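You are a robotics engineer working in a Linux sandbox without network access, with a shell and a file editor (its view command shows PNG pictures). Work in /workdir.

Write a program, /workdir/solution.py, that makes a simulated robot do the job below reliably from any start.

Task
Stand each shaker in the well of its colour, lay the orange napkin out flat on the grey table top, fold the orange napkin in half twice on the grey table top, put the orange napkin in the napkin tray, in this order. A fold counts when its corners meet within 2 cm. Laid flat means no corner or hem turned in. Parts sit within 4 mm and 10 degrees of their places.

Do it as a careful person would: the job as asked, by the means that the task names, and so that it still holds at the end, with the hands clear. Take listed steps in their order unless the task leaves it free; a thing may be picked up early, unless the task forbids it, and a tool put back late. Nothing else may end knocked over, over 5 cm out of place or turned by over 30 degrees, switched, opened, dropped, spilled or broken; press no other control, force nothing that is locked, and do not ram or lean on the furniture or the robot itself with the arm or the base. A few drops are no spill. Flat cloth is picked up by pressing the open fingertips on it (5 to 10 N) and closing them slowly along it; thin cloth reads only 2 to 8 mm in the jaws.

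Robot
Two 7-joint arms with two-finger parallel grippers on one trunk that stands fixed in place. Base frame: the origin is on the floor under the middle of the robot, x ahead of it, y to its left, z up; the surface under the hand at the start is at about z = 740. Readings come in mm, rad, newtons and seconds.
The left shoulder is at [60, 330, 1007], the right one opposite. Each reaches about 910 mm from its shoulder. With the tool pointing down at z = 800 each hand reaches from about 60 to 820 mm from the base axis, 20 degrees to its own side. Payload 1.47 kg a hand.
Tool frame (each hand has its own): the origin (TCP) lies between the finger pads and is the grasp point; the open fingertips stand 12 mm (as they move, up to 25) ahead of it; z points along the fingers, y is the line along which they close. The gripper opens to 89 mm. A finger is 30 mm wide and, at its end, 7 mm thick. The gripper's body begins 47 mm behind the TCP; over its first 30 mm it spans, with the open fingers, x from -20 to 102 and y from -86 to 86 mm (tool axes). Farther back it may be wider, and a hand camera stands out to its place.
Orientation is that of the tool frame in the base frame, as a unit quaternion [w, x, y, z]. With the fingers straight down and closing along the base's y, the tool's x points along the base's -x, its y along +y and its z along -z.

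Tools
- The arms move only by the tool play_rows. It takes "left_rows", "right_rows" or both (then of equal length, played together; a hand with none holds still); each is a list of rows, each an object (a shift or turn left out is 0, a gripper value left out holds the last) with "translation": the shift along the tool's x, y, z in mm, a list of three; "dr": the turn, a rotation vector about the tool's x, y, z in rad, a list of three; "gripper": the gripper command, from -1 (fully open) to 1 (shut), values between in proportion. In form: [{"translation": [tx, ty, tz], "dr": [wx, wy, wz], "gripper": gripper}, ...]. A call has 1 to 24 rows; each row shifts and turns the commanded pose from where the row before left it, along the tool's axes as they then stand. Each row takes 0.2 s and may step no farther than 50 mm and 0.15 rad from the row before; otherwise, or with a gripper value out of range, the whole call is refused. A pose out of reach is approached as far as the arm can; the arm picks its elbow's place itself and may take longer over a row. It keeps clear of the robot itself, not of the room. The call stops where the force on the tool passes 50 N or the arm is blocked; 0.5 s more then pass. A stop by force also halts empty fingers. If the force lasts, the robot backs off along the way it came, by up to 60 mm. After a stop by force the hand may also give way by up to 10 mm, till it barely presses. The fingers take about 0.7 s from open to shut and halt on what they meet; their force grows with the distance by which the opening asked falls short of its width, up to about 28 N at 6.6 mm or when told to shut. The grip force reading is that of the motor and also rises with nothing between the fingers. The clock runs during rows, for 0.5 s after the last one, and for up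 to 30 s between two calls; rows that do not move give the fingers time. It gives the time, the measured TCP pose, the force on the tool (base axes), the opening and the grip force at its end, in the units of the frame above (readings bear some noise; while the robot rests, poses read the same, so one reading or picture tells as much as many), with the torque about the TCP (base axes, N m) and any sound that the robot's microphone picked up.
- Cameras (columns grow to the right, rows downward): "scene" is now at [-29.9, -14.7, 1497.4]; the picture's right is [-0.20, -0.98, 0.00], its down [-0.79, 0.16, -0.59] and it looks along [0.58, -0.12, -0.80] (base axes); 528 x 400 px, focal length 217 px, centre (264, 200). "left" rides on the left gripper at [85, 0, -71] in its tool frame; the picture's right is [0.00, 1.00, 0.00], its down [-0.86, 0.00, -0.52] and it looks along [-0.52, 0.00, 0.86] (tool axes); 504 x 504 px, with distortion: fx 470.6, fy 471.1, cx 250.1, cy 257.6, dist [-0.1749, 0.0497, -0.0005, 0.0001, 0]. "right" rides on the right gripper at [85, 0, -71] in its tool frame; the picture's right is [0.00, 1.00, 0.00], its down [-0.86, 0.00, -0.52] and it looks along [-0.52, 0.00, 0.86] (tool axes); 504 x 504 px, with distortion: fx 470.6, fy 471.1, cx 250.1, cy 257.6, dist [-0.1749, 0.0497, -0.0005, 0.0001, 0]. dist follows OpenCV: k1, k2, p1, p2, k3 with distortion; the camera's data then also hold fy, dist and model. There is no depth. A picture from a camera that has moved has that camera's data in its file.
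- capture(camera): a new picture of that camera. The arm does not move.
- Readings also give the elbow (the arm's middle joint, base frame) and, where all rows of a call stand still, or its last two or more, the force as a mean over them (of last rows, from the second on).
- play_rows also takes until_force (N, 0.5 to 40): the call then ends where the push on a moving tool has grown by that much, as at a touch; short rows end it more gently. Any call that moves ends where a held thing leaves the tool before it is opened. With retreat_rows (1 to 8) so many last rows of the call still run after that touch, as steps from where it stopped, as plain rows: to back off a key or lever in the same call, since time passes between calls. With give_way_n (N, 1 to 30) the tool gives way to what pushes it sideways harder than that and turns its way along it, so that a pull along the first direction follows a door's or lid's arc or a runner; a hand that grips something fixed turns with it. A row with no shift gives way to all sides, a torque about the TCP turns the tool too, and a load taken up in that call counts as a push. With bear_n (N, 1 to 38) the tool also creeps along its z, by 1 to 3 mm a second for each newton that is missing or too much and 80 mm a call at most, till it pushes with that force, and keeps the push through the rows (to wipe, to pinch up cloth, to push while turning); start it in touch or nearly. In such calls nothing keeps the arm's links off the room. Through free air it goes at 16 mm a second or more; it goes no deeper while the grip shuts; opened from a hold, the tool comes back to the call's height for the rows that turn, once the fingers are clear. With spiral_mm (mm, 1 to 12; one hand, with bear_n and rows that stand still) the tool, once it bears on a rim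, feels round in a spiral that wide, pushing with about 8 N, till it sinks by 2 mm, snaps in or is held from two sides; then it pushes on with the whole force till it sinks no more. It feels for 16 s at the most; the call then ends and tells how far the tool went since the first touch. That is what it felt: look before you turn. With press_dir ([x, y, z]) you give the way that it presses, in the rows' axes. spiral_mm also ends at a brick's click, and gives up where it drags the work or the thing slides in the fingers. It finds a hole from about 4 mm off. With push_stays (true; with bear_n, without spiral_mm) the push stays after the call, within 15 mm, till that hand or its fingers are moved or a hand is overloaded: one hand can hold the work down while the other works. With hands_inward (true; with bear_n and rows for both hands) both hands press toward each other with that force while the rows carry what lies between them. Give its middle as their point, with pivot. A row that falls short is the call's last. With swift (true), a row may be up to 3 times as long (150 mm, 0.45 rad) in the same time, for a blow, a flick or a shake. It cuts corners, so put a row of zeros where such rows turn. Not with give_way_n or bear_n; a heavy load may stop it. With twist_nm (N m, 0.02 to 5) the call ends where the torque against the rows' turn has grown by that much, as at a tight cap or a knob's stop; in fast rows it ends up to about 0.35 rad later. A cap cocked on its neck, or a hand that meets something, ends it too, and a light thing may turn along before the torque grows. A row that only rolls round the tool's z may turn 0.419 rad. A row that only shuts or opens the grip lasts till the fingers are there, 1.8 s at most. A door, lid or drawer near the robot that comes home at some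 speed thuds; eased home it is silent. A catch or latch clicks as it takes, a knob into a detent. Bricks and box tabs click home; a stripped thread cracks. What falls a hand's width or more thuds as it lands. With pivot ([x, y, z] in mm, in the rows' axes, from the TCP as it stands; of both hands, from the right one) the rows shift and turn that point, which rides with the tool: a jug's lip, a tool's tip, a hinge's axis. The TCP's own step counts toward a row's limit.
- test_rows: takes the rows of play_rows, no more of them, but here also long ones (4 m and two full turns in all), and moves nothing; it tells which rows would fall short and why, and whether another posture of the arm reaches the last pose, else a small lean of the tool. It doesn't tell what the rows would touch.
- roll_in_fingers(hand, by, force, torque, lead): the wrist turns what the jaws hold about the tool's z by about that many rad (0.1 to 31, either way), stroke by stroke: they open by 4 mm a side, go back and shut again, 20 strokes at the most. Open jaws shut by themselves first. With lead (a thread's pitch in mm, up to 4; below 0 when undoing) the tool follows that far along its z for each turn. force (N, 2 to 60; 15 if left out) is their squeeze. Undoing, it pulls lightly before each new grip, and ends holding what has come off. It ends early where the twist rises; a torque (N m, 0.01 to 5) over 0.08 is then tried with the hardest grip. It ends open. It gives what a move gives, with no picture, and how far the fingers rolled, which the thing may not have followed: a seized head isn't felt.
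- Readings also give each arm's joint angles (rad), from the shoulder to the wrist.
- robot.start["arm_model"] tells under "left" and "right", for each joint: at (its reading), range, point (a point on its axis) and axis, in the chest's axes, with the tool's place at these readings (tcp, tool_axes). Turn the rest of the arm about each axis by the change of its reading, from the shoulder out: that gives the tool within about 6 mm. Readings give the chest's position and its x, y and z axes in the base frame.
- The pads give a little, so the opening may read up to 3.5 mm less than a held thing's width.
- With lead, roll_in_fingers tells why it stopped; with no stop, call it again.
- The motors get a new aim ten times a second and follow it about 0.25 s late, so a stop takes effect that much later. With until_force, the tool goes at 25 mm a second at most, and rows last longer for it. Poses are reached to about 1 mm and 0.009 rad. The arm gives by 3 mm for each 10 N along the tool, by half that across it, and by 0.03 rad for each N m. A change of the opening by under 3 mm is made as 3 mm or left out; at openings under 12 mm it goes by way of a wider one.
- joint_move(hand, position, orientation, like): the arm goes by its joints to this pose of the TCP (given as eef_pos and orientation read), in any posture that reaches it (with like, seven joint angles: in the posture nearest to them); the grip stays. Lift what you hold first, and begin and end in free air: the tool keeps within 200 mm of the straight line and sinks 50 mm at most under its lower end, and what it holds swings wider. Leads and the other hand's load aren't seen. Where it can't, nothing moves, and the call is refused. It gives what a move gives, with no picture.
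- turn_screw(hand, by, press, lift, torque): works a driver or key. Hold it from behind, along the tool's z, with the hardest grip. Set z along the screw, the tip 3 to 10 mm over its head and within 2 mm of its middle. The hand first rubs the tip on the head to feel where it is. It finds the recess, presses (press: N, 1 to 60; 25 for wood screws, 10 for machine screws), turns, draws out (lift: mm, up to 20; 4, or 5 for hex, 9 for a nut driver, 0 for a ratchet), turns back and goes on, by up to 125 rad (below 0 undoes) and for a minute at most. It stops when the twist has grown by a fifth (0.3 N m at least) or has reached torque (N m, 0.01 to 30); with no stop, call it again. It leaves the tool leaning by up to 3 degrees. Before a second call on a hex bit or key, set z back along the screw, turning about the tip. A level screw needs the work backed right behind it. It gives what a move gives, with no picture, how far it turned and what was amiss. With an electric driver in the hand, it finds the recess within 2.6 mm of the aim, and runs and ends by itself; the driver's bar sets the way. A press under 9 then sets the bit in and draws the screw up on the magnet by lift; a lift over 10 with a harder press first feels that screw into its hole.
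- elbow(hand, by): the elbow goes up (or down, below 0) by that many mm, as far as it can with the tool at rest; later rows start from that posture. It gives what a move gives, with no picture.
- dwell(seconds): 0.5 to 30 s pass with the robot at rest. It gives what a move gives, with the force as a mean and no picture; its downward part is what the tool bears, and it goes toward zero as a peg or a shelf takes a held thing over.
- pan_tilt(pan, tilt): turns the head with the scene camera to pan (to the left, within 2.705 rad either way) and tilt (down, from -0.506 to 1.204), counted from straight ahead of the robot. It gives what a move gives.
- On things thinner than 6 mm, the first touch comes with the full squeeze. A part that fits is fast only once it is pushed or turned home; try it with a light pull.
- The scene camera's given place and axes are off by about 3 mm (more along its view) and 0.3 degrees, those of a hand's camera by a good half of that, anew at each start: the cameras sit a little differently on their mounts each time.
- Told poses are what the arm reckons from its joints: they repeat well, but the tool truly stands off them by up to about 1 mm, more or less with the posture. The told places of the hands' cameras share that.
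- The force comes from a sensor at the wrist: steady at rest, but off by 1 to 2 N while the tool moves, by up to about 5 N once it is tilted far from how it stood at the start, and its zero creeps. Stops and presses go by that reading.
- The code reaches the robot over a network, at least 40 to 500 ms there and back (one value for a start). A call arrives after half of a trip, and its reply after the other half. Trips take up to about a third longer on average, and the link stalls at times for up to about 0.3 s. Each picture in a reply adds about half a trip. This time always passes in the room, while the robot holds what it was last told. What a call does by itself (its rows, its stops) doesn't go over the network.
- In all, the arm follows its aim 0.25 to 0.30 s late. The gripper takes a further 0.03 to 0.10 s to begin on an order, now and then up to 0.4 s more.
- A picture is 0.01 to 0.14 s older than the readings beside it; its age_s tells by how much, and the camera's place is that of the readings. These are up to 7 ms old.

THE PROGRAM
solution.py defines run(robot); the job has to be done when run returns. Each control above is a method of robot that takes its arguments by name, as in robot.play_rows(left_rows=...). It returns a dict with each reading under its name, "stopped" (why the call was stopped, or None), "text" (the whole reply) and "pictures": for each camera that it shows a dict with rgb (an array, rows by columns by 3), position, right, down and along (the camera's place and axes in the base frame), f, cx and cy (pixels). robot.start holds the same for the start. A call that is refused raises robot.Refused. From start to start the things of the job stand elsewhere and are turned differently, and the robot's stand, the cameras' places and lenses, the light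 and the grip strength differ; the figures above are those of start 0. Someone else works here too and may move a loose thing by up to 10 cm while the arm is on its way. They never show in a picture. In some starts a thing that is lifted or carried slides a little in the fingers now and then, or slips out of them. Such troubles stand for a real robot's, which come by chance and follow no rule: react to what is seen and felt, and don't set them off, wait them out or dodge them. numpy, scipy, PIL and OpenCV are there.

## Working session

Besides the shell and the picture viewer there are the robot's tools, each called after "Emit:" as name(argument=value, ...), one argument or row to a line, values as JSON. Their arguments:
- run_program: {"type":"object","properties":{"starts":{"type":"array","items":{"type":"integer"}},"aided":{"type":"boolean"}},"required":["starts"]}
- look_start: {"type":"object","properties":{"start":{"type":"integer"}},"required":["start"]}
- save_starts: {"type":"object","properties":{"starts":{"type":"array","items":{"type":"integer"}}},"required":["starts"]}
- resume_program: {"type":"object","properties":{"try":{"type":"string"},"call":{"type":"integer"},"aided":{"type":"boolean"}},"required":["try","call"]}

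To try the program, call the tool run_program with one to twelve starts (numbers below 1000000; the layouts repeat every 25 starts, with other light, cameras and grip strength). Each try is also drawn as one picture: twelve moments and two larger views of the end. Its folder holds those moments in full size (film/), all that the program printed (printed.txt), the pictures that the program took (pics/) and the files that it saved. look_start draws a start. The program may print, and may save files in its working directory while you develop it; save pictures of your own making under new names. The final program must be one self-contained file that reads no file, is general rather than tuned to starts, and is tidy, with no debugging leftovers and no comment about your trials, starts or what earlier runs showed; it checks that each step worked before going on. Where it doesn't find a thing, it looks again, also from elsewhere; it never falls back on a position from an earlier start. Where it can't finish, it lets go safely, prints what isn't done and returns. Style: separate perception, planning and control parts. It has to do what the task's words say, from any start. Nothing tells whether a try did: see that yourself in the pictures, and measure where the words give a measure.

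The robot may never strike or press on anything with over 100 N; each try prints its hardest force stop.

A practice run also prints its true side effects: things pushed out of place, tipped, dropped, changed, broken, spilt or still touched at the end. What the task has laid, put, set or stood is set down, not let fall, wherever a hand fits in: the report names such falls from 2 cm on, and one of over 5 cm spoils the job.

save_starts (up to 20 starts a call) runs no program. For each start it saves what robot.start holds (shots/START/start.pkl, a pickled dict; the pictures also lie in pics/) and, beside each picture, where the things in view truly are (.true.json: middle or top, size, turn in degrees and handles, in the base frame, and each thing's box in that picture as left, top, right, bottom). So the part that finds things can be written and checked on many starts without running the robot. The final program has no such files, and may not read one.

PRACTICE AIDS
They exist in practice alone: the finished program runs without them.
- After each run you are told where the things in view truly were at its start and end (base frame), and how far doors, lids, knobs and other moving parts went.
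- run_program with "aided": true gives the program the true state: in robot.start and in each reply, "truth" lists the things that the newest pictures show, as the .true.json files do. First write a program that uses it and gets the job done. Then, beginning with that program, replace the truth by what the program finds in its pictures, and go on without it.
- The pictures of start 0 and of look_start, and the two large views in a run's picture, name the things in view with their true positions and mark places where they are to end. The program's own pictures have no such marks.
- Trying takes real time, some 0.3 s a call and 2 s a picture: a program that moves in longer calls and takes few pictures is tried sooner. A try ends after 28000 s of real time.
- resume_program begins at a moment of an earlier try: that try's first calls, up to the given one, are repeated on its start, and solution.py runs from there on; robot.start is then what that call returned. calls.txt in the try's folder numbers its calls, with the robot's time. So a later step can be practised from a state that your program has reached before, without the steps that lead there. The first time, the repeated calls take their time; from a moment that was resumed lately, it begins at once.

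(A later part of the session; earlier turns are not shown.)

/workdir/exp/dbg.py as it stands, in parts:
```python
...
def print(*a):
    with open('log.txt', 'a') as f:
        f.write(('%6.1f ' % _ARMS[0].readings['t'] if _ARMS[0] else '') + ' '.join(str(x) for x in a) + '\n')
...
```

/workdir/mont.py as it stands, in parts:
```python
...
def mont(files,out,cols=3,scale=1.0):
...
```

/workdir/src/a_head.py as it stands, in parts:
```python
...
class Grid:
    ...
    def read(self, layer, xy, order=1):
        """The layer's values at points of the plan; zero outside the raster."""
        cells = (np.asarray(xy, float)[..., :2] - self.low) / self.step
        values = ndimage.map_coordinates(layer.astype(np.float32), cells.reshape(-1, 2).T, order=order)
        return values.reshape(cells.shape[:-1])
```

```bash
cd /workdir && cat src/f_control.py && cat src/g_shakers.py
```

```text
# ======================================================================================================
# Control
# ======================================================================================================

EASY_POSTURE = [0.0, 0.0, 0.0, 1.8, 0.0, 1.3, 0.0]      # elbow up, wrist in the middle of its range
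REST = {"left": camera_pose((400, 400, 1230)), "right": camera_pose((400, -400, 1230))}
TRAVEL_Z = TABLE_Z + 130.0                              # above this the fingers pass over everything


@dataclass
class Step:
    """A waypoint of one hand; what is None stays as it is. It takes at least so many rows."""
    position: np.ndarray = None
    frame: np.ndarray = None
    gap: float = None
    rows: int = 1


class Arms:
    """The robot's hands and cameras, moved in terms of base-frame poses."""

    def __init__(self, robot):
        self.robot = robot
        self.readings = dict(robot.start)
        self.tints = {}

    def _take(self, reply):
        self.readings.update(reply)
        return reply

    def pose(self, hand):
        w, x, y, z = self.readings[hand + "_orientation"]
        return np.array(self.readings[hand + "_eef_pos"], float), Rotation.from_quat([x, y, z, w]).as_matrix()

    def position(self, hand):
        return self.pose(hand)[0]

    def gap(self, hand):
        return self.readings[hand + "_finger_gap"]

    def force(self, hand):
        return np.array(self.readings[hand + "_contact_force"], float)

    def look(self, camera):
        """A new picture, with the camera's colour cast taken out."""
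        data = self._take(self.robot.capture(camera=camera))["pictures"][camera]
        picture = Picture(data, self.pose(camera), self.gap(camera)) if camera in HANDS else Picture(data)
        if camera not in self.tints:
            self.tints[camera] = picture.table_tint().astype(np.float32)
        picture.rgb /= self.tints[camera]
        return picture

    def _rows(self, ways, pace):
        """Rows for each hand's list of steps; the hands reach their n-th steps together."""
        poses = {hand: self.pose(hand) for hand in ways}
        rows = {hand: [] for hand in ways}
        for steps in zip_longest(*ways.values(), fillvalue=Step()):
            legs, count = {}, 1
            for hand, step in zip(ways, steps):
                position, frame = poses[hand]
                shift = np.zeros(3) if step.position is None else step.position - position
                turn = np.zeros(3) if step.frame is None else turn_vector(frame.T @ step.frame)
                legs[hand] = (frame, shift, turn, step.gap)
                poses[hand] = (position + shift, frame @ turn_matrix(turn))
                count = max(count, step.rows, math.ceil(norm(shift) / pace), math.ceil(norm(turn) / 0.14))
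            for hand, (frame, shift, turn, gap) in legs.items():
                for k in range(count):
                    row = {"translation": ((frame @ turn_matrix(turn * k / count)).T @ shift / count).tolist(),
                           "dr": (turn / count).tolist()}
                    if gap is not None:
                        row["gripper"] = float(np.clip(1 - 2 * gap / FULL_GAP, -1, 1))
                    rows[hand].append(row)
        return rows

    def move(self, ways, pace=48.0, **options):
        """Play {hand: [Step, ...]} at up to pace mm a row. Returns why it was stopped, or None."""
        rows = self._rows(ways, pace)
        for first in range(0, len(next(iter(rows.values()))), 24):
            batch = {hand + "_rows": rows[hand][first:first + 24] for hand in rows}
            stopped = self._take(self.robot.play_rows(**batch, **options))["stopped"]
            if stopped:
                return stopped
        return None

    def is_at(self, hand, position, frame, within=5.0):
        now, axes = self.pose(hand)
        return norm(now - position) < within and norm(turn_vector(axes.T @ frame)) < 0.06

    def can_reach(self, hand, position, frame):
        """Whether the arm gets there from its present posture."""
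        now, axes = self.pose(hand)
        row = {"translation": (axes.T @ (position - now)).tolist(), "dr": turn_vector(axes.T @ frame).tolist()}
        return "fall short" not in self.robot.test_rows(**{hand + "_rows": [row]})["text"]

    def swing(self, hand, position, frame):
        """Go by the joints into an easy posture; for free air only."""
        x, y, z, w = Rotation.from_matrix(frame).as_quat()
        try:
            self._take(self.robot.joint_move(hand=hand, position=[float(v) for v in position],
                                             orientation=[float(v) for v in (w, x, y, z)], like=EASY_POSTURE))
        except self.robot.Refused as refusal:
            raise Trouble(f"the {hand} arm cannot get there: {refusal}") from refusal

    def travel(self, goals, gap=None, descent=0.0):
        """Take empty hands to {hand: (position, frame)} over the things on the table, able to descend so far from there."""
        ways = {}
        for hand, (position, frame) in goals.items():
            now = self.position(hand)
            ways[hand] = [Step(at_height(now, max(now[2], TRAVEL_Z))),
                          Step(at_height(position, max(position[2], TRAVEL_Z)), frame, gap), Step(position)]
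        self.move(ways)
        for hand, (position, frame) in goals.items():
            if not self.is_at(hand, position, frame) or descent and not self.can_reach(hand, position - descent * UP, frame):
                now = self.position(hand)
                self.move({hand: [Step(at_height(now, max(now[2], TRAVEL_Z + 60)))]})
                self.swing(hand, at_height(position, max(position[2], TRAVEL_Z + 60)), frame)
                self.move({hand: [Step(position, frame, gap)]})
                if not self.is_at(hand, position, frame):
                    raise Trouble(f"the {hand} hand fell short of {np.round(position)}")

    def rest(self, *hands):
        away = {hand: REST[hand] for hand in hands or HANDS if not self.is_at(hand, *REST[hand])}
        if away:
            self.travel(away, FULL_GAP)

    def settle(self, hand, position, frame):
        """Come to rest at a pose, as exactly as the arm allows."""
        for _ in range(3):
            self.move({hand: [Step(position, frame), Step(rows=2)]}, pace=25.0)
            if norm(self.position(hand) - position) < 0.35:
                break

    def feel_down(self, hand, z, force):
        """Go down to this height, or till the hand meets something. Returns whether it did."""
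        return bool(self.move({hand: [Step(at_height(self.position(hand), z))]}, pace=4.0, until_force=force))

    def set_gap(self, gap, *hands):
        self.move({hand: [Step(gap=gap)] for hand in hands})

    def down_in_tool(self, hand):
        return (self.pose(hand)[1].T @ -UP).tolist()

    def fingertips(self, hand):
        position, frame = self.pose(hand)
        return position + tip_length(self.gap(hand)) * frame[:, 2]

    def yaw(self, hand):
        return azimuth(self.pose(hand)[1][:, 0])

    def make_way(self, hand, xy):
        """Rest this hand well to its side of a place where the other is going to work."""
        position, frame = REST[hand]
        goal = np.array([position[0], SIDES[hand] * max(abs(position[1]), SIDES[hand] * xy[1] + 280.0), position[2]])
        if not self.is_at(hand, goal, frame):
            self.travel({hand: (goal, frame)}, FULL_GAP)

    def hover(self, strokes):
        """Bring the fingers over their strokes, where their cameras see the cloth below."""
        self.travel({hand: (at_height(stroke.start, TRAVEL_Z), stroke.frame) for hand, stroke in strokes.items()},
                    max(stroke.gaps[0] for stroke in strokes.values()), TRAVEL_Z - TABLE_Z - 20.0)

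    def touch_down(self, strokes, floor=0.0):
        """Lower the fingertips onto the cloth where their strokes start."""
        poses = {hand: fingertip_pose(stroke.start, floor + 12.0, stroke.frame) for hand, stroke in strokes.items()}
        self.move({hand: [Step(position + 16 * UP, frame, strokes[hand].gaps[0]), Step(position, rows=2)]
                   for hand, (position, frame) in poses.items()})
        for hand, pose in poses.items():
            if not self.is_at(hand, *pose):
                raise Trouble(f"the {hand} hand does not get down to the cloth")
            self.feel_down(hand, TABLE_Z + 10.0, 3.0)

    def rub(self, strokes, force):
        """Run the strokes slowly, with the fingertips pressed down by this force."""
        count = math.ceil(max(max(abs(s.gaps[1] - s.gaps[0]), norm(s.end - s.start)) for s in strokes.values()) / 6.5)
        ways = {hand: [Step(rows=4)] for hand in strokes}
        for (hand, stroke), share in product(strokes.items(), np.linspace(0, 1, count + 1)[1:]):
            gap = np.interp(share, (0, 1), stroke.gaps)
            # Opening fingers draw back, so the hand follows them down. A row that only works the grip
            # would last till the fingers stand still, hence the slight rise.
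            rise = 0.02 * count * share - max(tip_length(stroke.gaps[0]) - tip_length(gap), 0.0)
            ways[hand].append(Step(self.position(hand) + at_height(share * (stroke.end - stroke.start), rise), gap=gap))
        self.move({hand: way + [Step(rows=4)] for hand, way in ways.items()}, bear_n=force, press_dir=self.down_in_tool(next(iter(strokes))))

    def holds(self, hand, width):
        return abs(self.gap(hand) - width) < 5.0

    def is_gripping(self, hand):
        return self.gap(hand) > 20.0 and self.readings[hand + "_grasp_force"] > 8.0

    def holds_cloth(self, hand, least=0.3):
        return least < self.gap(hand) < 16.0

    def carry_cloth(self, waypoints, pace):
        """Take the cloth through a list of {hand: (position, frame)}; the hands must arrive with it."""
        stopped = self.move({hand: [Step(*waypoint[hand]) for waypoint in waypoints] for hand in waypoints[0]}, pace)
        for hand, pose in waypoints[-1].items():
            if not self.holds_cloth(hand):
                raise Trouble(f"the napkin has slipped from the {hand} hand")
        for hand, pose in waypoints[-1].items():
            if not self.is_at(hand, *pose, within=14.0):
                raise Trouble(f"the {hand} hand has fallen short with the napkin: {stopped}")

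    def lift(self, height, *hands):
        self.move({hand: [Step(self.position(hand) + height * UP)] for hand in hands}, pace=15.0)


# ======================================================================================================
# The job's steps
# ======================================================================================================

SURVEYS = (     # places of the hands' cameras; each further set is used only while something is missing
    ({"left": (410, 110, 1270), "right": (410, -310, 1270)}, {"left": (720, 110, 1270), "right": (700, -320, 1270)}),
    ({"left": (540, 320, 1290), "right": (540, -60, 1290)}, {"left": (700, 380, 1270), "right": (690, -90, 1270)}),
)


def other_hand(hand):
    return HANDS[1 - HANDS.index(hand)]


def interpret(world, above, slanted):
    """Renew what is known from pictures of the whole table. Returns the names of what they do not show."""
    world.table = world.table or find_table(above)
    if world.table is None:
        return ["table's edge"]
    found = {"stand": find_stand(above), "tray": find_tray(above, world.table), "napkin": find_napkin(above)}
    missing = [name for name, thing in found.items() if thing is None]
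    for name in found.keys() - missing:
        setattr(world, name, found[name])
    if world.stand is None:
        return missing
    world.standing = name_shakers(above + [slanted], standing_caps(above, world.table, world.stand), world.standing)
    lying = {colour: find_lying(above, colour, world.table, world.stand) for colour in COLOURS if colour not in world.standing}
    world.lying = {colour: shaker for colour, shaker in lying.items() if shaker}
    world.bare = bare_table(above + [slanted], world.table, [slab for slab in (world.stand, world.tray) if slab])
    return missing + [f"{colour} shaker" for colour, shaker in lying.items() if not shaker]


def survey(arms, world):
    """Look over the whole table, from more places if anything is not seen. Returns the names of what is missing."""
    arms.rest()
    slanted, above = arms.look("scene"), []
    for stations in SURVEYS:
        for station in stations:
            arms.travel({hand: camera_pose(place) for hand, place in station.items()}, FULL_GAP)
            above += [arms.look(hand) for hand in station]
        missing = interpret(world, above, slanted)
        if not missing:
            break
    return missing


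# ---- shakers -----------------------------------------------------------------------------------------

def grip_rigid(arms, hand, position, frame, width, name):
    """From above this pose, lower the open fingers round a thing and shut them on it."""
    arms.move({hand: [Step(position + 42 * UP, frame)]})
    if arms.feel_down(hand, position[2], 4.0):
        raise Trouble(f"the fingers met something on their way round the {name}")
    arms.move({hand: [Step(gap=width + 4), Step(gap=0.0), Step()]})
    if not arms.holds(hand, width):
        raise Trouble(f"the {name} is not in the fingers")


def set_down(arms, hand, z):
    """Lower the held shaker till it rests, at about this height of the TCP, and leave it."""
    arms.move({hand: [Step(at_height(arms.position(hand), min(arms.position(hand)[2], z + 22.0)))]}, pace=25.0)
    arms.feel_down(hand, z - 12.0, 4.0)
    arms.set_gap(arms.gap(hand) + 12.0, hand)
    arms.lift(50.0, hand)


def grasp_shaker(arms, world, colour, plan):
    """Take a standing shaker after a close look at it."""
    hand, cap, frame = plan.hand, world.standing.pop(colour), tool_frame(plan.pick_yaw, plan.tilt)
    arms.rest(other_hand(hand))
    arms.travel({hand: (cap + (LOOK_RISE - GRASP_DEPTH) * UP, frame)}, PICK_GAP)
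    caps = find_caps(arms.look(hand), Grid.around(cap, 24, 0.5), cap[2])
    if not caps:
        raise Trouble(f"the {colour} shaker is not where it stood")
    grip_rigid(arms, hand, at_height(caps[0][1], cap[2] - GRASP_DEPTH), frame, 2 * SHAKER_RADIUS, f"{colour} shaker")


def held_cap(arms, hand, picture, colour):
    cap = measure_cap(picture, arms.position(hand) + GRASP_DEPTH * UP, 12)
    if cap is None or not arms.holds(hand, 2 * SHAKER_RADIUS):
        raise Trouble(f"the {colour} shaker has left the fingers")
    return cap


def seat_shaker(arms, world, colour, hand, height_error):
    """From the place before its well, look at the well and at the held shaker and put the one in the other."""
    picture = arms.look(hand)
    picture.place[2] -= height_error
    position, frame = arms.pose(hand)
    foot_to_tcp = position - held_cap(arms, hand, picture, colour) + SHAKER_HEIGHT * UP
    well = measure_ring(picture, well_of(world.stand, colour), colour)
    if well is None:
        raise Trouble(f"the {colour} well is not where it was")
    arms.move({hand: [Step(at_height(well + foot_to_tcp[:2], position[2]))]}, pace=25.0)
    arms.settle(hand, at_height(well, STAND_TOP + 5) + foot_to_tcp, frame)
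    floor = WELL_FLOOR + foot_to_tcp[2]
    arms.feel_down(hand, floor - 6, 4.0)
    for search in ({}, {"spiral_mm": 4.0}):
        if arms.position(hand)[2] > floor + 8:
            arms.move({hand: [Step(rows=8)]}, bear_n=8.0, press_dir=arms.down_in_tool(hand), **search)
    if arms.position(hand)[2] > floor + 8:
        raise Trouble(f"the {colour} shaker does not enter its well")
    arms.set_gap(RELEASE_GAP, hand)
    arms.lift(40.0, hand)
    world.standing[colour] = at_height(well, WELL_FLOOR + SHAKER_HEIGHT)


def bring_home(arms, world, colour, plan):
    """Carry a standing shaker to its well; if it cannot be seated, it is put back."""
    hand, cap = plan.hand, world.standing[colour]
    grasp_shaker(arms, world, colour, plan)
    start = arms.position(hand)
    way = [Step(*pose) for pose in plan_carry(world, colour, start, plan)[:-1]]
    height_error = held_cap(arms, hand, arms.look(hand), colour)[2] - cap[2]
    try:
        arms.move({hand: way + [Step()]}, pace=30.0)
        seat_shaker(arms, world, colour, hand, height_error)
    except Trouble:
        if arms.holds(hand, 2 * SHAKER_RADIUS):
            arms.move({hand: [Step(at_height(arms.position(hand), way[-1].position[2]))] + way[::-1]}, pace=30.0)
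            set_down(arms, hand, start[2])
        raise


def put_aside(arms, world, colour, plan):
    """Stand a shaker on a free spot of the table."""
    grasp_shaker(arms, world, colour, plan)
    way = plan_carry(world, colour, arms.position(plan.hand), plan)
    if arms.move({plan.hand: [Step(*pose) for pose in way]}, pace=30.0):
        raise Trouble(f"the {colour} shaker has not got to the free spot")
    set_down(arms, plan.hand, plan.target[2] - GRASP_DEPTH)


def carry_lying(arms, colour, carry):
    grip_rigid(arms, carry.hand, *carry.poses[0], carry.width, f"{colour} shaker")
    if arms.move({carry.hand: [Step(*pose) for pose in carry.poses[1:-1]]}, pace=30.0):
        raise Trouble(f"the {colour} shaker has not got to the free spot")
    set_down(arms, carry.hand, carry.poses[-1][0][2])


def hover_over(arms, carry):
    position, frame = carry.poses[0]
    arms.rest(other_hand(carry.hand))
    arms.travel({carry.hand: (position + LOOK_RISE * UP, frame)}, min(carry.width + 24.0, WIDE_GAP))


def stand_up(arms, world, colour):
    """Find the cap of a lying shaker and turn it upright; one that lies badly is first laid down in the open."""
    for shaker in cap_ends(world.lying[colour]):
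        if carry := plan_stand_up(world, colour, shaker):
            hover_over(arms, carry)
            face = lying_cap(arms.look(carry.hand), shaker)
            if face is not None:
                shift = at_height(face - shaker.point(SHAKER_HEIGHT / 2), 0.0)
                carry.poses[:2] = [(position + shift, frame) for position, frame in carry.poses[:2]]
                return carry_lying(arms, colour, carry)
    carry = plan_relay(world, colour)
    if carry is None:
        raise Trouble(f"the {colour} shaker lies where no hand can take it")
    hover_over(arms, carry)
    return carry_lying(arms, colour, carry)


def slide_stand(arms, world, shift, turn):
    """Take the stand by its near end and slide it over the table."""
    grip = plan_stand_grip(world, shift, turn)
    if grip is None:
        raise Trouble("the stand cannot be slid")
    hand, start, end = grip
    arms.rest(other_hand(hand))
    arms.travel({hand: (start[0] + LOOK_RISE * UP, start[1])}, WIDE_GAP)
    grip_rigid(arms, hand, *start, STAND_SIZE[1], "stand")
    stopped = arms.move({hand: [Step(*end, rows=16)]}, pace=6.0, until_force=20.0)
    arms.set_gap(WIDE_GAP, hand)
    arms.lift(70.0, hand)
    if stopped:
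        raise Trouble("the stand has met something")


def seat_standing_shakers(arms, world):
    """Seat the shakers, those of the far wells first; one that cannot go straight to its well is set aside."""
    while todo := [colour for colour in COLOURS if not world.is_home(colour)]:
        todo.sort(key=lambda c: -min(norm(well_of(world.stand, c) - shoulder[:2]) for shoulder in SHOULDERS.values()))
        astray = [colour for colour in todo if world.stand.distance(world.standing[colour]) < 0]
        plans = ((c, plan_transfer(world, c, seated_cap(world.stand, c))) for c in ([] if astray else todo))
        if chosen := next(((colour, plan) for colour, plan in plans if plan), None):
            bring_home(arms, world, *chosen)
            continue
        plans = ((colour, plan_aside(world, colour)) for colour in astray or todo)
        if chosen := next(((colour, plan) for colour, plan in plans if plan), None):
            return put_aside(arms, world, *chosen)
        raise Trouble("no hand can take the shakers that are left")
    return None


def shaker_round(arms, world):
    """Look, and do what is due next for the shakers. Returns whether they are all home."""
    if missing := survey(arms, world):
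        raise Trouble("not in view: " + ", ".join(missing))
    todo = [colour for colour in COLOURS if not world.is_home(colour)]
    if world.lying:
        stand_up(arms, world, next(iter(world.lying)))
    elif not all(well_in_reach(world.stand, colour) for colour in todo):
        shift = plan_stand_shift(world)
        if shift is None:
            raise Trouble("the far wells cannot be brought within reach")
        slide_stand(arms, world, *shift)
        world.stand_shifts.append(shift)
    elif todo:
        seat_standing_shakers(arms, world)
    elif world.stand_shifts:
        shift, turn = world.stand_shifts.pop()
        slide_stand(arms, world, -shift, -turn)
    else:
        return True
    return False


def free_hands(arms):
    """Set down whatever rigid thing a hand still holds, and draw the hands up."""
    for hand in HANDS:
        if arms.position(hand)[2] < TRAVEL_Z + 30.0:
            if arms.is_gripping(hand):
                arms.feel_down(hand, TABLE_Z + 24.0, 4.0)
            arms.set_gap(max(arms.gap(hand) + 12.0, RELEASE_GAP), hand)
            arms.lift(50.0, hand)


def stand_shakers(arms, world):
    for _ in range(16):
        try:
            if shaker_round(arms, world):
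                return
        except Trouble as trouble:
            print(f"Trying again: {trouble}")
            free_hands(arms)
    raise Trouble("the shakers do not all get into their wells")
```

```bash
cd /workdir && cat src/b_percep.py; cat ed.py lg3.sh last.sh mont.py
```

```text
# ======================================================================================================
# Perception
# ======================================================================================================

SURVEY_GRID = Grid((130, -700), (1120, 560), 2.0)
HUE_BANDS = {"red": (-20, 10), "yellow": (40, 62), "green": (80, 150), "blue": (198, 240)}
PAINT = {"red": (0.62, 0.20, 0.17), "yellow": (0.76, 0.62, 0.20), "green": (0.27, 0.45, 0.23),
         "black": (0.20, 0.20, 0.20), "blue": (0.21, 0.36, 0.58), "wood": (0.62, 0.43, 0.25)}


class Picture:
    """A camera's picture with its geometry; a hand's own fingers are masked."""

    def __init__(self, data, tool=None, gap=FULL_GAP):
        self.rgb = np.asarray(data["rgb"], np.float32) / 255.0
        self.place = np.array(data["position"], float)
        self.axes = np.array([data["right"], data["down"], data["along"]], float)
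        self.focal = np.array([data["f"], data.get("fy", data["f"])], float)
        self.centre = np.array([data["cx"], data["cy"]], float)
        self.lens = np.array(data.get("dist", np.zeros(5)), float)
        self.clear = np.ones(self.rgb.shape[:2], np.uint8)
        if tool is not None:
            self._mask_fingers(*tool, gap)

    def _mask_fingers(self, position, frame, gap):
        for low, high in gripper_boxes(gap)[:6]:
            corners = np.array(np.meshgrid(*zip(low - 1.0, high + 1.0))).reshape(3, -1).T
            pixels = self.project(position + corners @ frame.T)
            cv2.fillConvexPoly(self.clear, cv2.convexHull(pixels.astype(np.int32)), 0)

    def project(self, points):
        local = (np.asarray(points, float) - self.place) @ self.axes.T
        x, y = np.moveaxis(np.clip(local[..., :2] / np.maximum(local[..., 2:], 1.0), -3, 3), -1, 0)
        k1, k2, p1, p2, k3 = self.lens
        r2 = x * x + y * y
        gain = 1 + r2 * (k1 + r2 * (k2 + r2 * k3))
        bent = np.stack([x * gain + 2 * p1 * x * y + p2 * (r2 + 2 * x * x),
                         y * gain + p1 * (r2 + 2 * y * y) + 2 * p2 * x * y], -1)
        return bent * self.focal + self.centre

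    def sample(self, points):
        """The colours at an array of points (rows by columns by 3), and where they are in view."""
        pixels = self.project(points).astype(np.float32)
        colours = cv2.remap(self.rgb, pixels, None, cv2.INTER_LINEAR, borderMode=cv2.BORDER_REPLICATE)
        return colours, cv2.remap(self.clear, pixels, None, cv2.INTER_NEAREST) > 0

    def top_view(self, grid, z):
        return self.sample(at_height(grid.xy, z))

    def slide(self, point, z):
        """The point at height z on the same line of sight."""
        ray = np.asarray(point) - self.place
        return self.place + ray * ((z - self.place[2]) / ray[..., 2:])

    def seen_from(self, origin, axes):
        """The same picture, with its geometry given in another frame; axes holds that frame's axes as rows."""
        other = copy.copy(self)
        other.place, other.axes = axes @ (self.place - origin), self.axes @ axes.T
        return other

    def table_tint(self):
        """The colour that the grey table shows in this picture, with brightness 1."""
        colours, seen = self.top_view(Grid((340, -380), (900, 340), 8.0), TABLE_Z)
        colours = colours[seen]
        _, saturation, value = hsv(colours)
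        tint = np.median(colours[(saturation < 0.33) & (value > 0.2) & (value < 0.97)], axis=0)
        return tint / tint.mean()


def hsv(colours):
    """Hue (degrees, -60 to 300), saturation and value."""
    colours = np.asarray(colours, np.float32)
    converted = cv2.cvtColor(colours.reshape(-1, 1, 3), cv2.COLOR_RGB2HSV).reshape(colours.shape)
    return (converted[..., 0] + 60) % 360 - 60, converted[..., 1], converted[..., 2]


def paint_mask(colours, name):
    hue, saturation, value = hsv(colours)
    low, high = HUE_BANDS[name]
    return (hue > low) & (hue < high) & (saturation > 0.3) & (value > 0.08)


def wood_mask(colours):
    hue, saturation, _ = hsv(colours)
    return (hue > 24) & (hue < 42) & (saturation > 0.25)


def mosaic(pictures, grid, z):
    """A top view from several pictures; each cell comes from the camera most nearly above it."""
    colours = np.zeros(grid.shape + (3,), np.float32)
    best = np.full(grid.shape, np.inf)
    for picture in pictures:
        view, seen = picture.top_view(grid, z)
        slant = np.linalg.norm(grid.xy - picture.place[:2], axis=-1) / (picture.place[2] - z)
        better = seen & (slant < best)
        colours[better], best[better] = view[better], slant[better]
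    return colours, np.isfinite(best)


def peak_offset(score, row, column):
    """The offset of a peak from its cell, by a parabola along each axis."""
    if not (0 < row < score.shape[0] - 1 and 0 < column < score.shape[1] - 1):
        return np.zeros(2)
    before = np.array([score[row - 1, column], score[row, column - 1]])
    after = np.array([score[row + 1, column], score[row, column + 1]])
    return 0.5 * (after - before) / np.maximum(2 * score[row, column] - before - after, 1e-6)


# ---- shakers -----------------------------------------------------------------------------------------

def cap_holes(turn):
    return np.array([np.zeros(2)] + [CAP_HOLE_CIRCLE * heading(turn + k * math.pi / 3) for k in range(6)])


def find_caps(picture, grid, z, threshold=0.6):
    """Upright caps at about height z, known by their seven holes: a list of (score, centre, turn)."""
    colours, seen = picture.top_view(grid, z)
    blur = max(0.9, 1.1 * (picture.place[2] - z) / picture.focal[0])
    grey = np.log(colours.mean(-1) + 0.05)
    grey -= cv2.GaussianBlur(grey, (0, 0), 3.0 / grid.step)
    half = int(round(9.8 / grid.step))
    patch = Grid.around((0, 0), half * grid.step, grid.step).xy
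    turns = np.arange(8) * math.pi / 24
    scores = []
    for turn in turns:
        spots = np.exp(-((patch[:, :, None] - cap_holes(turn)) ** 2).sum(-1) / (2 * blur ** 2)).sum(-1)
        scores.append(np.pad(cv2.matchTemplate(grey, -spots.astype(np.float32), cv2.TM_CCOEFF_NORMED), half))
    score = np.max(scores, axis=0) * (ndimage.distance_transform_edt(seen) * grid.step > CAP_HOLE_CIRCLE + 1)
    peaks = (score > threshold) & (score == ndimage.maximum_filter(score, int(24 / grid.step)))
    return sorted(((float(score[r, c]), grid.place((r, c) + peak_offset(score, r, c)),
                    turns[np.argmax([s[r, c] for s in scores])]) for r, c in np.argwhere(peaks)),
                  key=lambda cap: -cap[0])


def measure_cap(picture, near, within):
    """A cap's centre in space from a close picture; its range follows from the size of the hole pattern."""
    caps = find_caps(picture, Grid.around(near, within + 12, 0.5), near[2], 0.45)
    if not caps:
        return None
    _, centre, turn = caps[0]
    holes = []
    for hole in centre + cap_holes(turn):
        for _ in range(3):
            patch = Grid.around(hole, 2.6, 0.2)
            grey = picture.top_view(patch, near[2])[0].mean(-1)
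            weight = np.maximum(0.75 * np.percentile(grey, 70) + 0.25 * grey.min() - grey, 0) + 1e-9
            hole = (patch.xy * weight[..., None]).sum((0, 1)) / weight.sum()
        holes.append(hole)
    centre = np.mean(holes, axis=0)
    size = np.linalg.norm(holes[1:] - centre, axis=1).mean() / CAP_HOLE_CIRCLE
    return picture.place + (at_height(centre, near[2]) - picture.place) / size


def body_colours(picture, cap, others):
    """The mean colour of the side that an upright shaker turns to the camera, and the weight of that view."""
    toward = picture.place - cap
    slant = norm(toward[:2]) / norm(toward)
    rim = np.array([cap[:2] + SHAKER_RADIUS * heading(azimuth(toward) + a) for a in np.linspace(-0.5, 0.5, 5)])
    points = np.array([at_height(rim, cap[2] - depth) for depth in np.linspace(21, 41, 6)])
    colours, seen = picture.sample(points)
    for other in others:
        for z in np.linspace(cap[2] - 41, other[2], 6):
            crossing = picture.slide(points, z)[..., :2]
            seen &= (np.linalg.norm(crossing - other[:2], axis=-1) > SHAKER_RADIUS + 3) | (points[..., 2] > z)
    if seen.mean() < 0.3 or slant < 0.25:
        return np.ones(3), 0.0
    return np.median(colours[seen], axis=0), seen.mean() * slant ** 2


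def colour_costs(colour):
    """How badly a shaker's colour fits each name of COLOURS."""
    hue, saturation, _ = (float(part[0]) for part in hsv([colour]))
    costs = []
    for name in COLOURS:
        if name == "black":
            costs.append(saturation - 0.2)
        else:
            off = math.radians(hue - float(hsv([PAINT[name]])[0][0]))
            costs.append(0.2 - saturation * (2 * math.exp(-(wrap(off) / 0.6) ** 2) - 1))
    return np.array(costs)


def name_shakers(pictures, caps, known):
    """Give the caps their colours' names; known tells where each colour has last stood."""
    costs = np.zeros((len(caps), len(COLOURS)))
    for index, cap in enumerate(caps):
        views = [body_colours(picture, cap, caps[:index] + caps[index + 1:]) for picture in pictures]
        costs[index] = sum(colour_costs(colour) * weight for colour, weight in views) / (sum(w for _, w in views) + 1e-3)
        costs[index] -= [name in known and norm(known[name][:2] - cap[:2]) < 12.0 for name in COLOURS]
    return {COLOURS[k]: caps[i] for i, k in zip(*linear_sum_assignment(costs)) if costs[i, k] < 0.5}


def standing_caps(pictures, table, stand):
    """The caps of all upright shakers in these pictures, each from the view most nearly above it."""
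    found = []
    for picture in pictures:
        for _, xy, _ in find_caps(picture, Grid.around(picture.place, 290, 0.8), TABLE_Z + SHAKER_HEIGHT, 0.65):
            cap = at_height(xy, TABLE_Z + SHAKER_HEIGHT)
            if stand.distance(cap) < 0:
                cap = picture.slide(cap, WELL_FLOOR + SHAKER_HEIGHT)
            if table.margin(cap) > 0:
                found.append((norm(cap[:2] - picture.place[:2]), cap))
    caps = []
    for _, cap in sorted(found, key=lambda entry: entry[0]):
        if all(norm(cap[:2] - other[:2]) > 25 for other in caps):
            caps.append(cap)
    return caps


def find_lying(pictures, colour, table, stand):
    """A shaker that lies on its side, known by its filling, or None. Which end is the cap is left open."""
    best_score, best = 0.5, None
    patch = Grid.around((0, 0), 45, 1.5).xy
    for picture in pictures:
        grid = Grid.around(picture.place, 300, 1.5)
        colours, seen = picture.top_view(grid, TABLE_Z + SHAKER_RADIUS)
        value = hsv(colours)[2]
        filling = value < 0.5 * np.median(value[seen]) if colour == "black" else paint_mask(colours, colour)
        on_stand = picture.slide(at_height(grid.xy, TABLE_Z + SHAKER_RADIUS), STAND_TOP)[..., :2]
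        filling &= seen & (np.linalg.norm(on_stand - well_of(stand, colour), axis=-1) > RING_RADIUS + 2)
        usable = ndimage.minimum_filter(seen, 45, mode="constant") & (table.margin(grid.xy) > 10)
        for yaw in np.radians(np.arange(0, 180, 4)):
            depth = Slab(np.zeros(2), yaw, FILLING_SIZE, 0.0).distance(patch)
            inside, around = depth < -1.0, (depth > 1.0) & (depth < 8.0)
            score = usable * cv2.filter2D(filling.astype(np.float32), -1, inside / inside.sum() - around / around.sum())
            if score.max() > best_score:
                best_score = score.max()
                centre = at_height(grid.place(np.unravel_index(score.argmax(), score.shape)), TABLE_Z + SHAKER_RADIUS)
                raised = picture.slide(centre, STAND_TOP + SHAKER_RADIUS)
                centre = raised if stand.distance(raised) < 0 else centre
                best = Slab(centre[:2], float(yaw), (SHAKER_HEIGHT + 10, 2 * SHAKER_RADIUS), centre[2] + SHAKER_RADIUS)
    return best


def lying_cap(picture, shaker):
    """The centre of the cap's face, if the picture shows one at the end to which this lying shaker points."""
    axis = at_height(heading(shaker.yaw), 0.0)
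    axes = np.array([UP, np.cross(axis, UP), axis])
    face = at_height(shaker.point(SHAKER_HEIGHT / 2), shaker.top - SHAKER_RADIUS)
    caps = find_caps(picture.seen_from(face, axes), Grid.around((0, 0), 28, 0.5), 0.0, 0.55)
    return picture.slide(face + caps[0][1] @ axes[:2], face[2])[:2] if caps else None


# ---- stand and tray ----------------------------------------------------------------------------------

def find_stand(pictures):
    """The stand, known by its row of coloured rings, or None."""
    grid = SURVEY_GRID
    colours, seen = mosaic(pictures, grid, STAND_TOP)
    radius = np.linalg.norm(Grid.around((0, 0), 26, grid.step).xy, axis=-1)
    ring = ((radius > WELL_RADIUS) & (radius < RING_RADIUS)).astype(np.float32)
    fits = {name: cv2.filter2D((paint_mask(colours, name) & seen).astype(np.float32), -1, ring / ring.sum())
            for name in HUE_BANDS}
    yaws = np.radians(np.arange(0, 360, 1.5))
    axes = np.stack([np.cos(yaws), np.sin(yaws)], -1)
    best_score, best = 1.3, None
    for anchor in ("yellow", "green", "blue"):
        fit = fits[anchor]
        for cell in np.argwhere((fit > 0.25) & (fit == ndimage.maximum_filter(fit, 9)))[:40]:
            centres = grid.place(cell) - axes * (COLOURS.index(anchor) - 2) * WELL_PITCH
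            each = np.array([grid.read(fits[name], centres + axes * (COLOURS.index(name) - 2) * WELL_PITCH)
                             for name in fits])
            score = np.sort(each, axis=0)[:-1].sum(0) + 0.5 * each.max(0)
            k = int(score.argmax())
            if score[k] > best_score:
                best_score, best = score[k], Slab(centres[k], float(yaws[k]), STAND_SIZE, STAND_TOP)
    return best


def measure_ring(picture, near, colour):
    """The centre of a well's ring from its outer edge, or None if too little of that is in view."""
    angles = np.linspace(0, 2 * math.pi, 90, endpoint=False)
    rays = np.stack([np.cos(angles), np.sin(angles)], -1)
    contrast = unit(np.subtract(PAINT["wood"], PAINT[colour]) - 0.5 * np.mean(np.subtract(PAINT["wood"], PAINT[colour])))
    centre = np.array(near[:2], float)
    for spread in (4.5, 2.5, 1.5):
        radii = RING_RADIUS + np.arange(-spread - 1, spread + 1.01, 0.25)
        colours, seen = picture.sample(at_height(centre + rays[:, None] * radii[:, None], STAND_TOP))
        slope = ndimage.gaussian_filter1d(colours @ contrast, 2.0, axis=1, order=1)[:, 4:-4]
        edge, strength = radii[4:-4][slope.argmax(1)], slope.max(1)
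        usable = seen.all(1) & (strength > 0.3 * np.percentile(strength, 80))
        terms = np.column_stack([rays, np.ones(len(rays))])
        fit = np.zeros(3)
        for scale in (spread, spread / 2, spread / 4, 0.4):
            weight = usable / (1 + ((edge - RING_RADIUS - terms @ fit) / scale) ** 2)
            fit = np.linalg.lstsq(np.vstack([terms * weight[:, None], [0, 0, 3.0]]),
                                  np.append((edge - RING_RADIUS) * weight, 0), rcond=None)[0]
        centre += fit[:2]
    agreeing = usable & (np.abs(edge - RING_RADIUS - terms @ fit) < 0.6)
    return centre if agreeing.mean() > 0.4 and abs(fit[2]) < 1.2 else None


def find_tray(pictures, table):
    """The tray, known as a wooden square with a rim that stands on the grey table, or None."""
    grid = SURVEY_GRID
    colours, seen = mosaic(pictures, grid, TRAY_RIM)
    wood = ndimage.binary_opening(wood_mask(colours) & seen & (table.margin(grid.xy) > 0), iterations=2)
    inner = cv2.distanceTransform(ndimage.binary_fill_holes(wood).astype(np.uint8), cv2.DIST_L2, 5) * grid.step
    labels, count = ndimage.label(inner > 0.3 * TRAY_SIZE[0])
    for label in range(1, count + 1):
        core = grid.xy[labels == label]
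        centre, size, degrees = cv2.minAreaRect(core.astype(np.float32))
        if max(abs(side - 0.4 * TRAY_SIZE[0]) for side in size) < 22:
            return Slab(np.array(centre), wrap(math.radians(degrees), math.pi / 2), TRAY_SIZE, TRAY_RIM)
    return None


# ---- table -------------------------------------------------------------------------------------------

@dataclass
class Table:
    """The grey top, between its front edge and the wall."""
    inward: np.ndarray
    front: float

    def to_wall(self, xy):
        return self.front + TABLE_DEPTH - np.asarray(xy)[..., :2] @ self.inward

    def margin(self, xy):
        return np.minimum(self.to_wall(xy), TABLE_DEPTH - self.to_wall(xy))


def find_table(pictures):
    """The table by its front edge, the first long straight line toward the robot at which the grey ends; or None."""
    grid = SURVEY_GRID
    colours, seen = mosaic(pictures, grid, TABLE_Z)
    colours = cv2.GaussianBlur(colours, (0, 0), 0.8)
    _, saturation, value = hsv(colours)
    grey = seen & (saturation < 0.16) & (value > 0.5 * np.median(value[seen]))
    logs = np.log(colours + 0.02)
    change = np.roll(logs, 2, 0) - np.roll(logs, -2, 0)
    sharp = np.abs(change).max(-1) + 3 * np.ptp(change, axis=-1) > 0.2
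    points = grid.xy[sharp & np.roll(grey, -5, 0) & np.roll(grey, -12, 0) & np.roll(seen, 3, 0)]
    bins = np.arange(140.0, 400.0, 2.0)
    lines = []
    for skew in np.radians(np.arange(-12, 12.1, 0.5)):
        votes = ndimage.uniform_filter1d(np.histogram(points @ heading(skew), bins)[0].astype(float), 3)
        lines += [(votes[k], bins[k] + 1, skew) for k in np.flatnonzero(votes > 30)]
    if not lines:
        return None
    farthest = max(offset for votes, offset, _ in lines if votes > 0.6 * max(lines)[0])
    _, offset, skew = max(line for line in lines if line[1] > farthest - 10)
    return Table(heading(skew), offset)


def sub(p, a, b, n=1):
    s=open(p).read(); assert s.count(a)>=1, (p,a); open(p,'w').write(s.replace(a,b) if n==0 else s.replace(a,b,n))
def between(p, a, b, new):
    s=open(p).read(); i=s.index(a); j=s.index(b,i) if b else len(s); open(p,'w').write(s[:i]+new+s[j:])
H,B,C,D,E,F,G,K=['/workdir/src/'+n for n in 'a_head.py b_percep.py c_napkin.py d_plan.py e_clothplan.py f_control.py g_shakers.py h_cloth.py'.split()]
#!/bin/bash
# compact log: top views, actions, troubles
sed -n "/${2:-plan_work_area}/,\$p" /workdir/runs/$1/log.txt | sed 's/array//g; s/, */,/g; s/  */ /g; s/(\[ */[/g; s/\])/]/g' | grep -v -E '= plan_(spread|first|second|touch)|without_camera|c\.png|> take_corner|find_tray|= survey| carry |hem_cross| rub |> bend_back|> let_go|pull_taut' | sed -E 's/ mid \[.*//; s/TouchUp\(kind=//; s/(gap=[0-9]+)\.[0-9]*/\1/; s/ call [0-9]+ \[\]$/&/; s/ sides \[.*//' | cut -c1-${3:-150}
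#!/bin/bash
# last.sh nruns npics nlines: logs and last pictures of the last runs
cd /workdir; date; ds=$(ls -d runs/* | tail -${1:-1})
for d in $ds; do echo $d; sed 's/array//g; s/, */,/g; s/  */ /g; s/(\[ */[/g; s/\])/]/g' $d/log.txt | grep -v -E "= plan_|without_cam| rub " | sed -E 's/ mid \[.*//' | cut -c1-200 | tail -${3:-20}; done
python3 - ${2:-4} $ds <<'PY'
import sys,glob,cv2,numpy as np,os
n=int(sys.argv[1]); rows=[]; W=min(n,6) if n%6==0 or n<6 else 4; S=300 if W<=4 else 250
for d in sys.argv[2:]:
    fs=[f for f in sorted(glob.glob(d+'/pics/*.png'))][-n:]
    ims=[]
    for f in fs:
        im=cv2.imread(f); im=im[70:430,72:432].copy() if im.shape[0]>450 else cv2.resize(im[130:310,174:354],(360,360),interpolation=cv2.INTER_CUBIC)
        cv2.putText(im,d[5:8]+' '+os.path.basename(f)[:-4],(3,15),0,.5,(255,0,0),1); ims.append(cv2.resize(im,(S,S),interpolation=cv2.INTER_AREA))
    while len(ims)%W: ims.append(np.zeros_like(ims[0]))
    rows+=[np.hstack(ims[i:i+W]) for i in range(0,len(ims),W)]
cv2.imwrite('m0.png',np.vstack(rows))
PY
import sys, cv2, numpy as np
def mont(files,out,cols=3,scale=1.0):
    ims=[cv2.imread(f) if isinstance(f,str) else f for f in files]
    if scale!=1: ims=[cv2.resize(i,None,fx=scale,fy=scale,interpolation=cv2.INTER_AREA if scale<1 else cv2.INTER_CUBIC) for i in ims]
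    h=max(i.shape[0] for i in ims); w=max(i.shape[1] for i in ims)
    rows=(len(ims)+cols-1)//cols
    M=np.zeros((rows*h,cols*w,3),np.uint8)
    for k,i in enumerate(ims):
        M[k//cols*h:k//cols*h+i.shape[0],k%cols*w:k%cols*w+i.shape[1]]=i
    cv2.imwrite(out,M)
if __name__=='__main__':
    mont(sys.argv[4:],sys.argv[1],int(sys.argv[2]),float(sys.argv[3]))
```

```bash
cd /workdir && cp -r src src_bak8 && ls runs | tail -12 && for s in 22 24 13; do echo == $s; grep -n -A14 'put_in_tray' runs/064_start$s/log.txt | head -24 | sed 's/array//g; s/, */,/g; s/  */ /g' | cut -c1-220; done; ls runs/064_start24/pics | wc -l
```

```text
060_start13
061_start13
062_start13
063_start13
064_start0
064_start12
064_start13
064_start14
064_start17
064_start22
064_start24
064_start9
== 22
89: 381.2 > put_in_tray call 200 []
90- 390.5 rub ('r',(33.0,0.0),([ 492.9,-102.2,767.3]),2.4,([-0.6,-1.2,9.6]))
91- 392.6 carry ('r',([-2.2,-0.9,-4.1]),1.9)
92- 392.6 TRUTH carried [[419,-3,745],[427,-4,745],[418,-18,761],[415,-6,744]] 0.26 761.0 sides [8,23,21,5] diag 22 12
93- 399.8 carry ('r',([-0.4,0.2,0.6]),1.9)
94- 399.8 TRUTH carried [[645,-334,751],[653,-332,751],[650,-345,763],[643,-335,750]] 0.25 764.0 sides [8,18,18,2] diag 17 10
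95- 405.4 = find_tray None
96- 412.9 = find_tray None
97- 421.0 = find_tray None
98- 421.0 = survey ['tray']
99- 429.6 n0429.png area 0.251 len [141. 133.9 132.7 137.5] gaps [3.8 2.3 5.4 4.6] dents [2.3 1.1 1.5 2. ] rum 682 mid [ 691.8 -415.7] [([610,-468],0.89),([739,-493],0.68),([770,-365],0.81),([639,-334],0.64)]
100- 429.6 TRUTH [[643,-333,750],[652,-332,750],[648,-344,763],[641,-334,750]] 0.26 764.0 sides [9,18,18,2] diag 18 11
101- 429.6 > draw_out call 230 []
102- 429.6 > take_corner call 230 ['right',1.3624511940848651]
103- 433.2 n0433c.png area 0.127 cut len [111. 96.9 112.2 71.7] gaps [1.2 1.1 0.3 0. ] dents [0.8 0.9 0.5 0.4] rum 16 mid [ 665.7 -424.4] [([611,-470],0.9)]
== 24
78: 355.8 > put_in_tray call 183 []
79- 365.7 rub ('r',(33.0,0.0),([450.3,-55.1,766.6]),6.0,([ 1.4,-0.7,8.2]))
80- 367.6 carry ('r',([-4. ,-0.4,-4.6]),5.5)
81- 367.6 TRUTH carried [[264,-16,742],[269,-10,742],[267,-14,750],[265,-21,741]] 0.24 766.0 sides [8,9,12,5] diag 9 12
82- 375.0 carry ('r',([-1.7,-1.6,-0.1]),6.0)
83- 375.0 TRUTH carried [[540,-346,758],[541,-340,759],[540,-344,764],[540,-350,754]] 0.24 776.0 sides [6,6,12,6] diag 6 11
84- 380.6 = find_tray None
85- 388.4 = find_tray None
86- 395.9 = find_tray None
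87- 395.9 = survey ['tray']
88- 403.4 n0403.png area 0.246 len [132.9 135.4 138.4 135.4] gaps [ 5.5 7.5 10.8 1.5] dents [1.7 2.7 2.4 0.9] rum 107 mid [ 617.3 -386.7] [([565,-458],0.74),([699,-427],0.87),([667,-305],1.0),([541,-336],0.7)]
89- 403.4 TRUTH [[540,-346,759],[541,-340,759],[540,-344,764],[540,-350,754]] 0.25 776.0 sides [6,6,12,6] diag 5 11
90- 403.4 > draw_out call 213 []
91- 403.4 > take_corner call 213 ['right',-0.5596031912989096]
92- 406.5 n0406c.png area 0.111 cut len [ 69.4 115.8 90.2 91.4] gaps [1.1 1.9 2.1 1.5] dents [1.3 1. 0.6 0.9] rum 0 mid [ 630.3 -355.4] [([670,-306],0.98)]
== 13
93: 409.4 > put_in_tray call 221 []
94- 419.4 rub ('r',(33.0,0.0),([447. ,-53.2,766.9]),2.0,([ 0.4,-1.4,8.7]))
95- 421.9 carry ('r',([-2.2,-0.6,-4.4]),2.0)
96- 421.9 TRUTH carried [[352,10,742],[354,10,751],[352,0,758],[349,4,741]] 0.26 770.0 sides [9,12,18,7] diag 19 13
97- 429.6 carry ('r',([0.5,2.7,0.1]),2.0)
98- 429.6 TRUTH carried [[532,-289,747],[533,-288,748],[533,-297,758],[532,-291,746]] 0.26 760.0 sides [2,13,13,2] diag 14 4
99- 435.1 = find_tray Slab(centre=([ 589.,-367.]),yaw=0.0,size=(196.0,196.0),top=764.0)
100- 436.7 n0436.png area 0.255 len [142.8 134. 135. 137.2] gaps [4.5 2. 4.7 1. ] dents [1.4 0.8 0.9 1.5] rum 355 mid [ 593.6 -359. ] [([522,-424],0.91),([655,-428],0.64),([669,-298],0.95),([531,-285],0.84)]
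101- 436.7 TRUTH [[532,-288,747],[533,-288,747],[533,-296,757],[532,-291,746]] 0.27 759.0 sides [1,13,12,3] diag 13 3
102- 436.7 > stand_shakers call 237 []
103- 444.3 = find_tray Slab(centre=([ 589.,-367.]),yaw=0.0,size=(196.0,196.0),top=764.0)
104- 444.3 = survey []
222
```

```bash
cd /workdir && for s in 22 24 13 17; do grep -n 'capture' runs/064_start$s/calls.txt | awk '{print}' | sed -n '1,2p'; done; python3 - <<'E'
import re
for s,lo in ((22,198),(24,180),(13,219)):
    L=open(f'/workdir/runs/064_start{s}/calls.txt').read().split('\n')
    print(s); print('\n'.join(l[:150] for l in L[lo:lo+22]))
E
ls runs/064_start24/pics | sed -n '1,6p'
```

```text
3:3 7.3 s capture
5:5 9.9 s capture
3:3 7.7 s capture
5:5 10.4 s capture
3:3 6.6 s capture
5:5 9.3 s capture
3:3 8.0 s capture
5:5 11.0 s capture
22
199 359.1 s play_rows
200 362.9 s play_rows
201 366.7 s play_rows
202 367.5 s play_rows
203 367.5 s capture
204 369.7 s play_rows
205 374.4 s play_rows
206 378.0 s play_rows
207 378.1 s capture
208 381.2 s play_rows
209 381.2 s capture
210 383.9 s play_rows
211 384.0 s test_rows
212 384.1 s capture
213 385.6 s play_rows
214 387.1 s play_rows
215 390.5 s play_rows
216 392.6 s play_rows
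217 392.6 s capture
218 398.1 s play_rows
219 399.8 s play_rows
220 399.9 s capture
24
181 333.6 s play_rows
182 337.5 s play_rows
183 341.1 s play_rows
184 342.0 s play_rows
185 342.1 s capture
186 344.4 s play_rows
187 349.1 s play_rows
188 352.7 s play_rows
189 352.8 s capture
190 355.8 s play_rows
191 355.9 s capture
192 358.6 s play_rows
193 358.8 s test_rows
194 358.9 s capture
195 360.5 s play_rows
196 362.2 s play_rows
197 365.7 s play_rows
198 367.6 s play_rows
199 367.7 s capture
200 373.2 s play_rows
201 375.0 s play_rows
202 375.1 s capture
13
220 385.5 s play_rows
221 389.4 s play_rows
222 393.3 s play_rows
223 394.1 s play_rows
224 394.2 s capture
225 396.6 s play_rows
226 401.2 s play_rows
227 405.5 s play_rows
228 405.6 s capture
229 409.4 s play_rows
230 409.6 s capture
231 412.5 s play_rows
232 412.6 s test_rows
233 412.8 s capture
234 414.4 s play_rows
235 416.0 s play_rows
236 419.4 s play_rows
237 421.9 s play_rows
238 422.0 s capture
239 427.7 s play_rows
240 429.6 s play_rows
241 429.7 s capture
000_left.json
000_left.png
000_right.json
000_right.png
000_scene.json
000_scene.png
```

```bash
cd /workdir && python3 - <<'E'
import glob
from mont import mont
fs=[]
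for s,lo in ((22,202+7),(24,189+2),(13,230)):
    L=open(f'/workdir/runs/064_start{s}/calls.txt').read().split('\n')
    caps=[int(l.split()[0]) for l in L if 'capture' in l]
    k=caps.index(lo)
    pics=sorted(glob.glob(f'runs/064_start{s}/pics/*.png'))[3:]
    print(s,k,len(caps),len(pics),pics[k:k+5])
    fs+= [pics[k],pics[k+2],pics[k+3],pics[k+4]]
mont(fs,'m0.png',4,0.7)
E
```

```text
22 52 108 108 ['runs/064_start22/pics/246_right.png', 'runs/064_start22/pics/249_right.png', 'runs/064_start22/pics/255_right.png', 'runs/064_start22/pics/258_right.png', 'runs/064_start22/pics/262_right.png']
24 47 108 108 ['runs/064_start24/pics/227_right.png', 'runs/064_start24/pics/230_right.png', 'runs/064_start24/pics/235_right.png', 'runs/064_start24/pics/239_right.png', 'runs/064_start24/pics/243_right.png']
13 59 70 70 ['runs/064_start13/pics/268_right.png', 'runs/064_start13/pics/271_right.png', 'runs/064_start13/pics/276_right.png', 'runs/064_start13/pics/280_right.png', 'runs/064_start13/pics/284_right.png']
```

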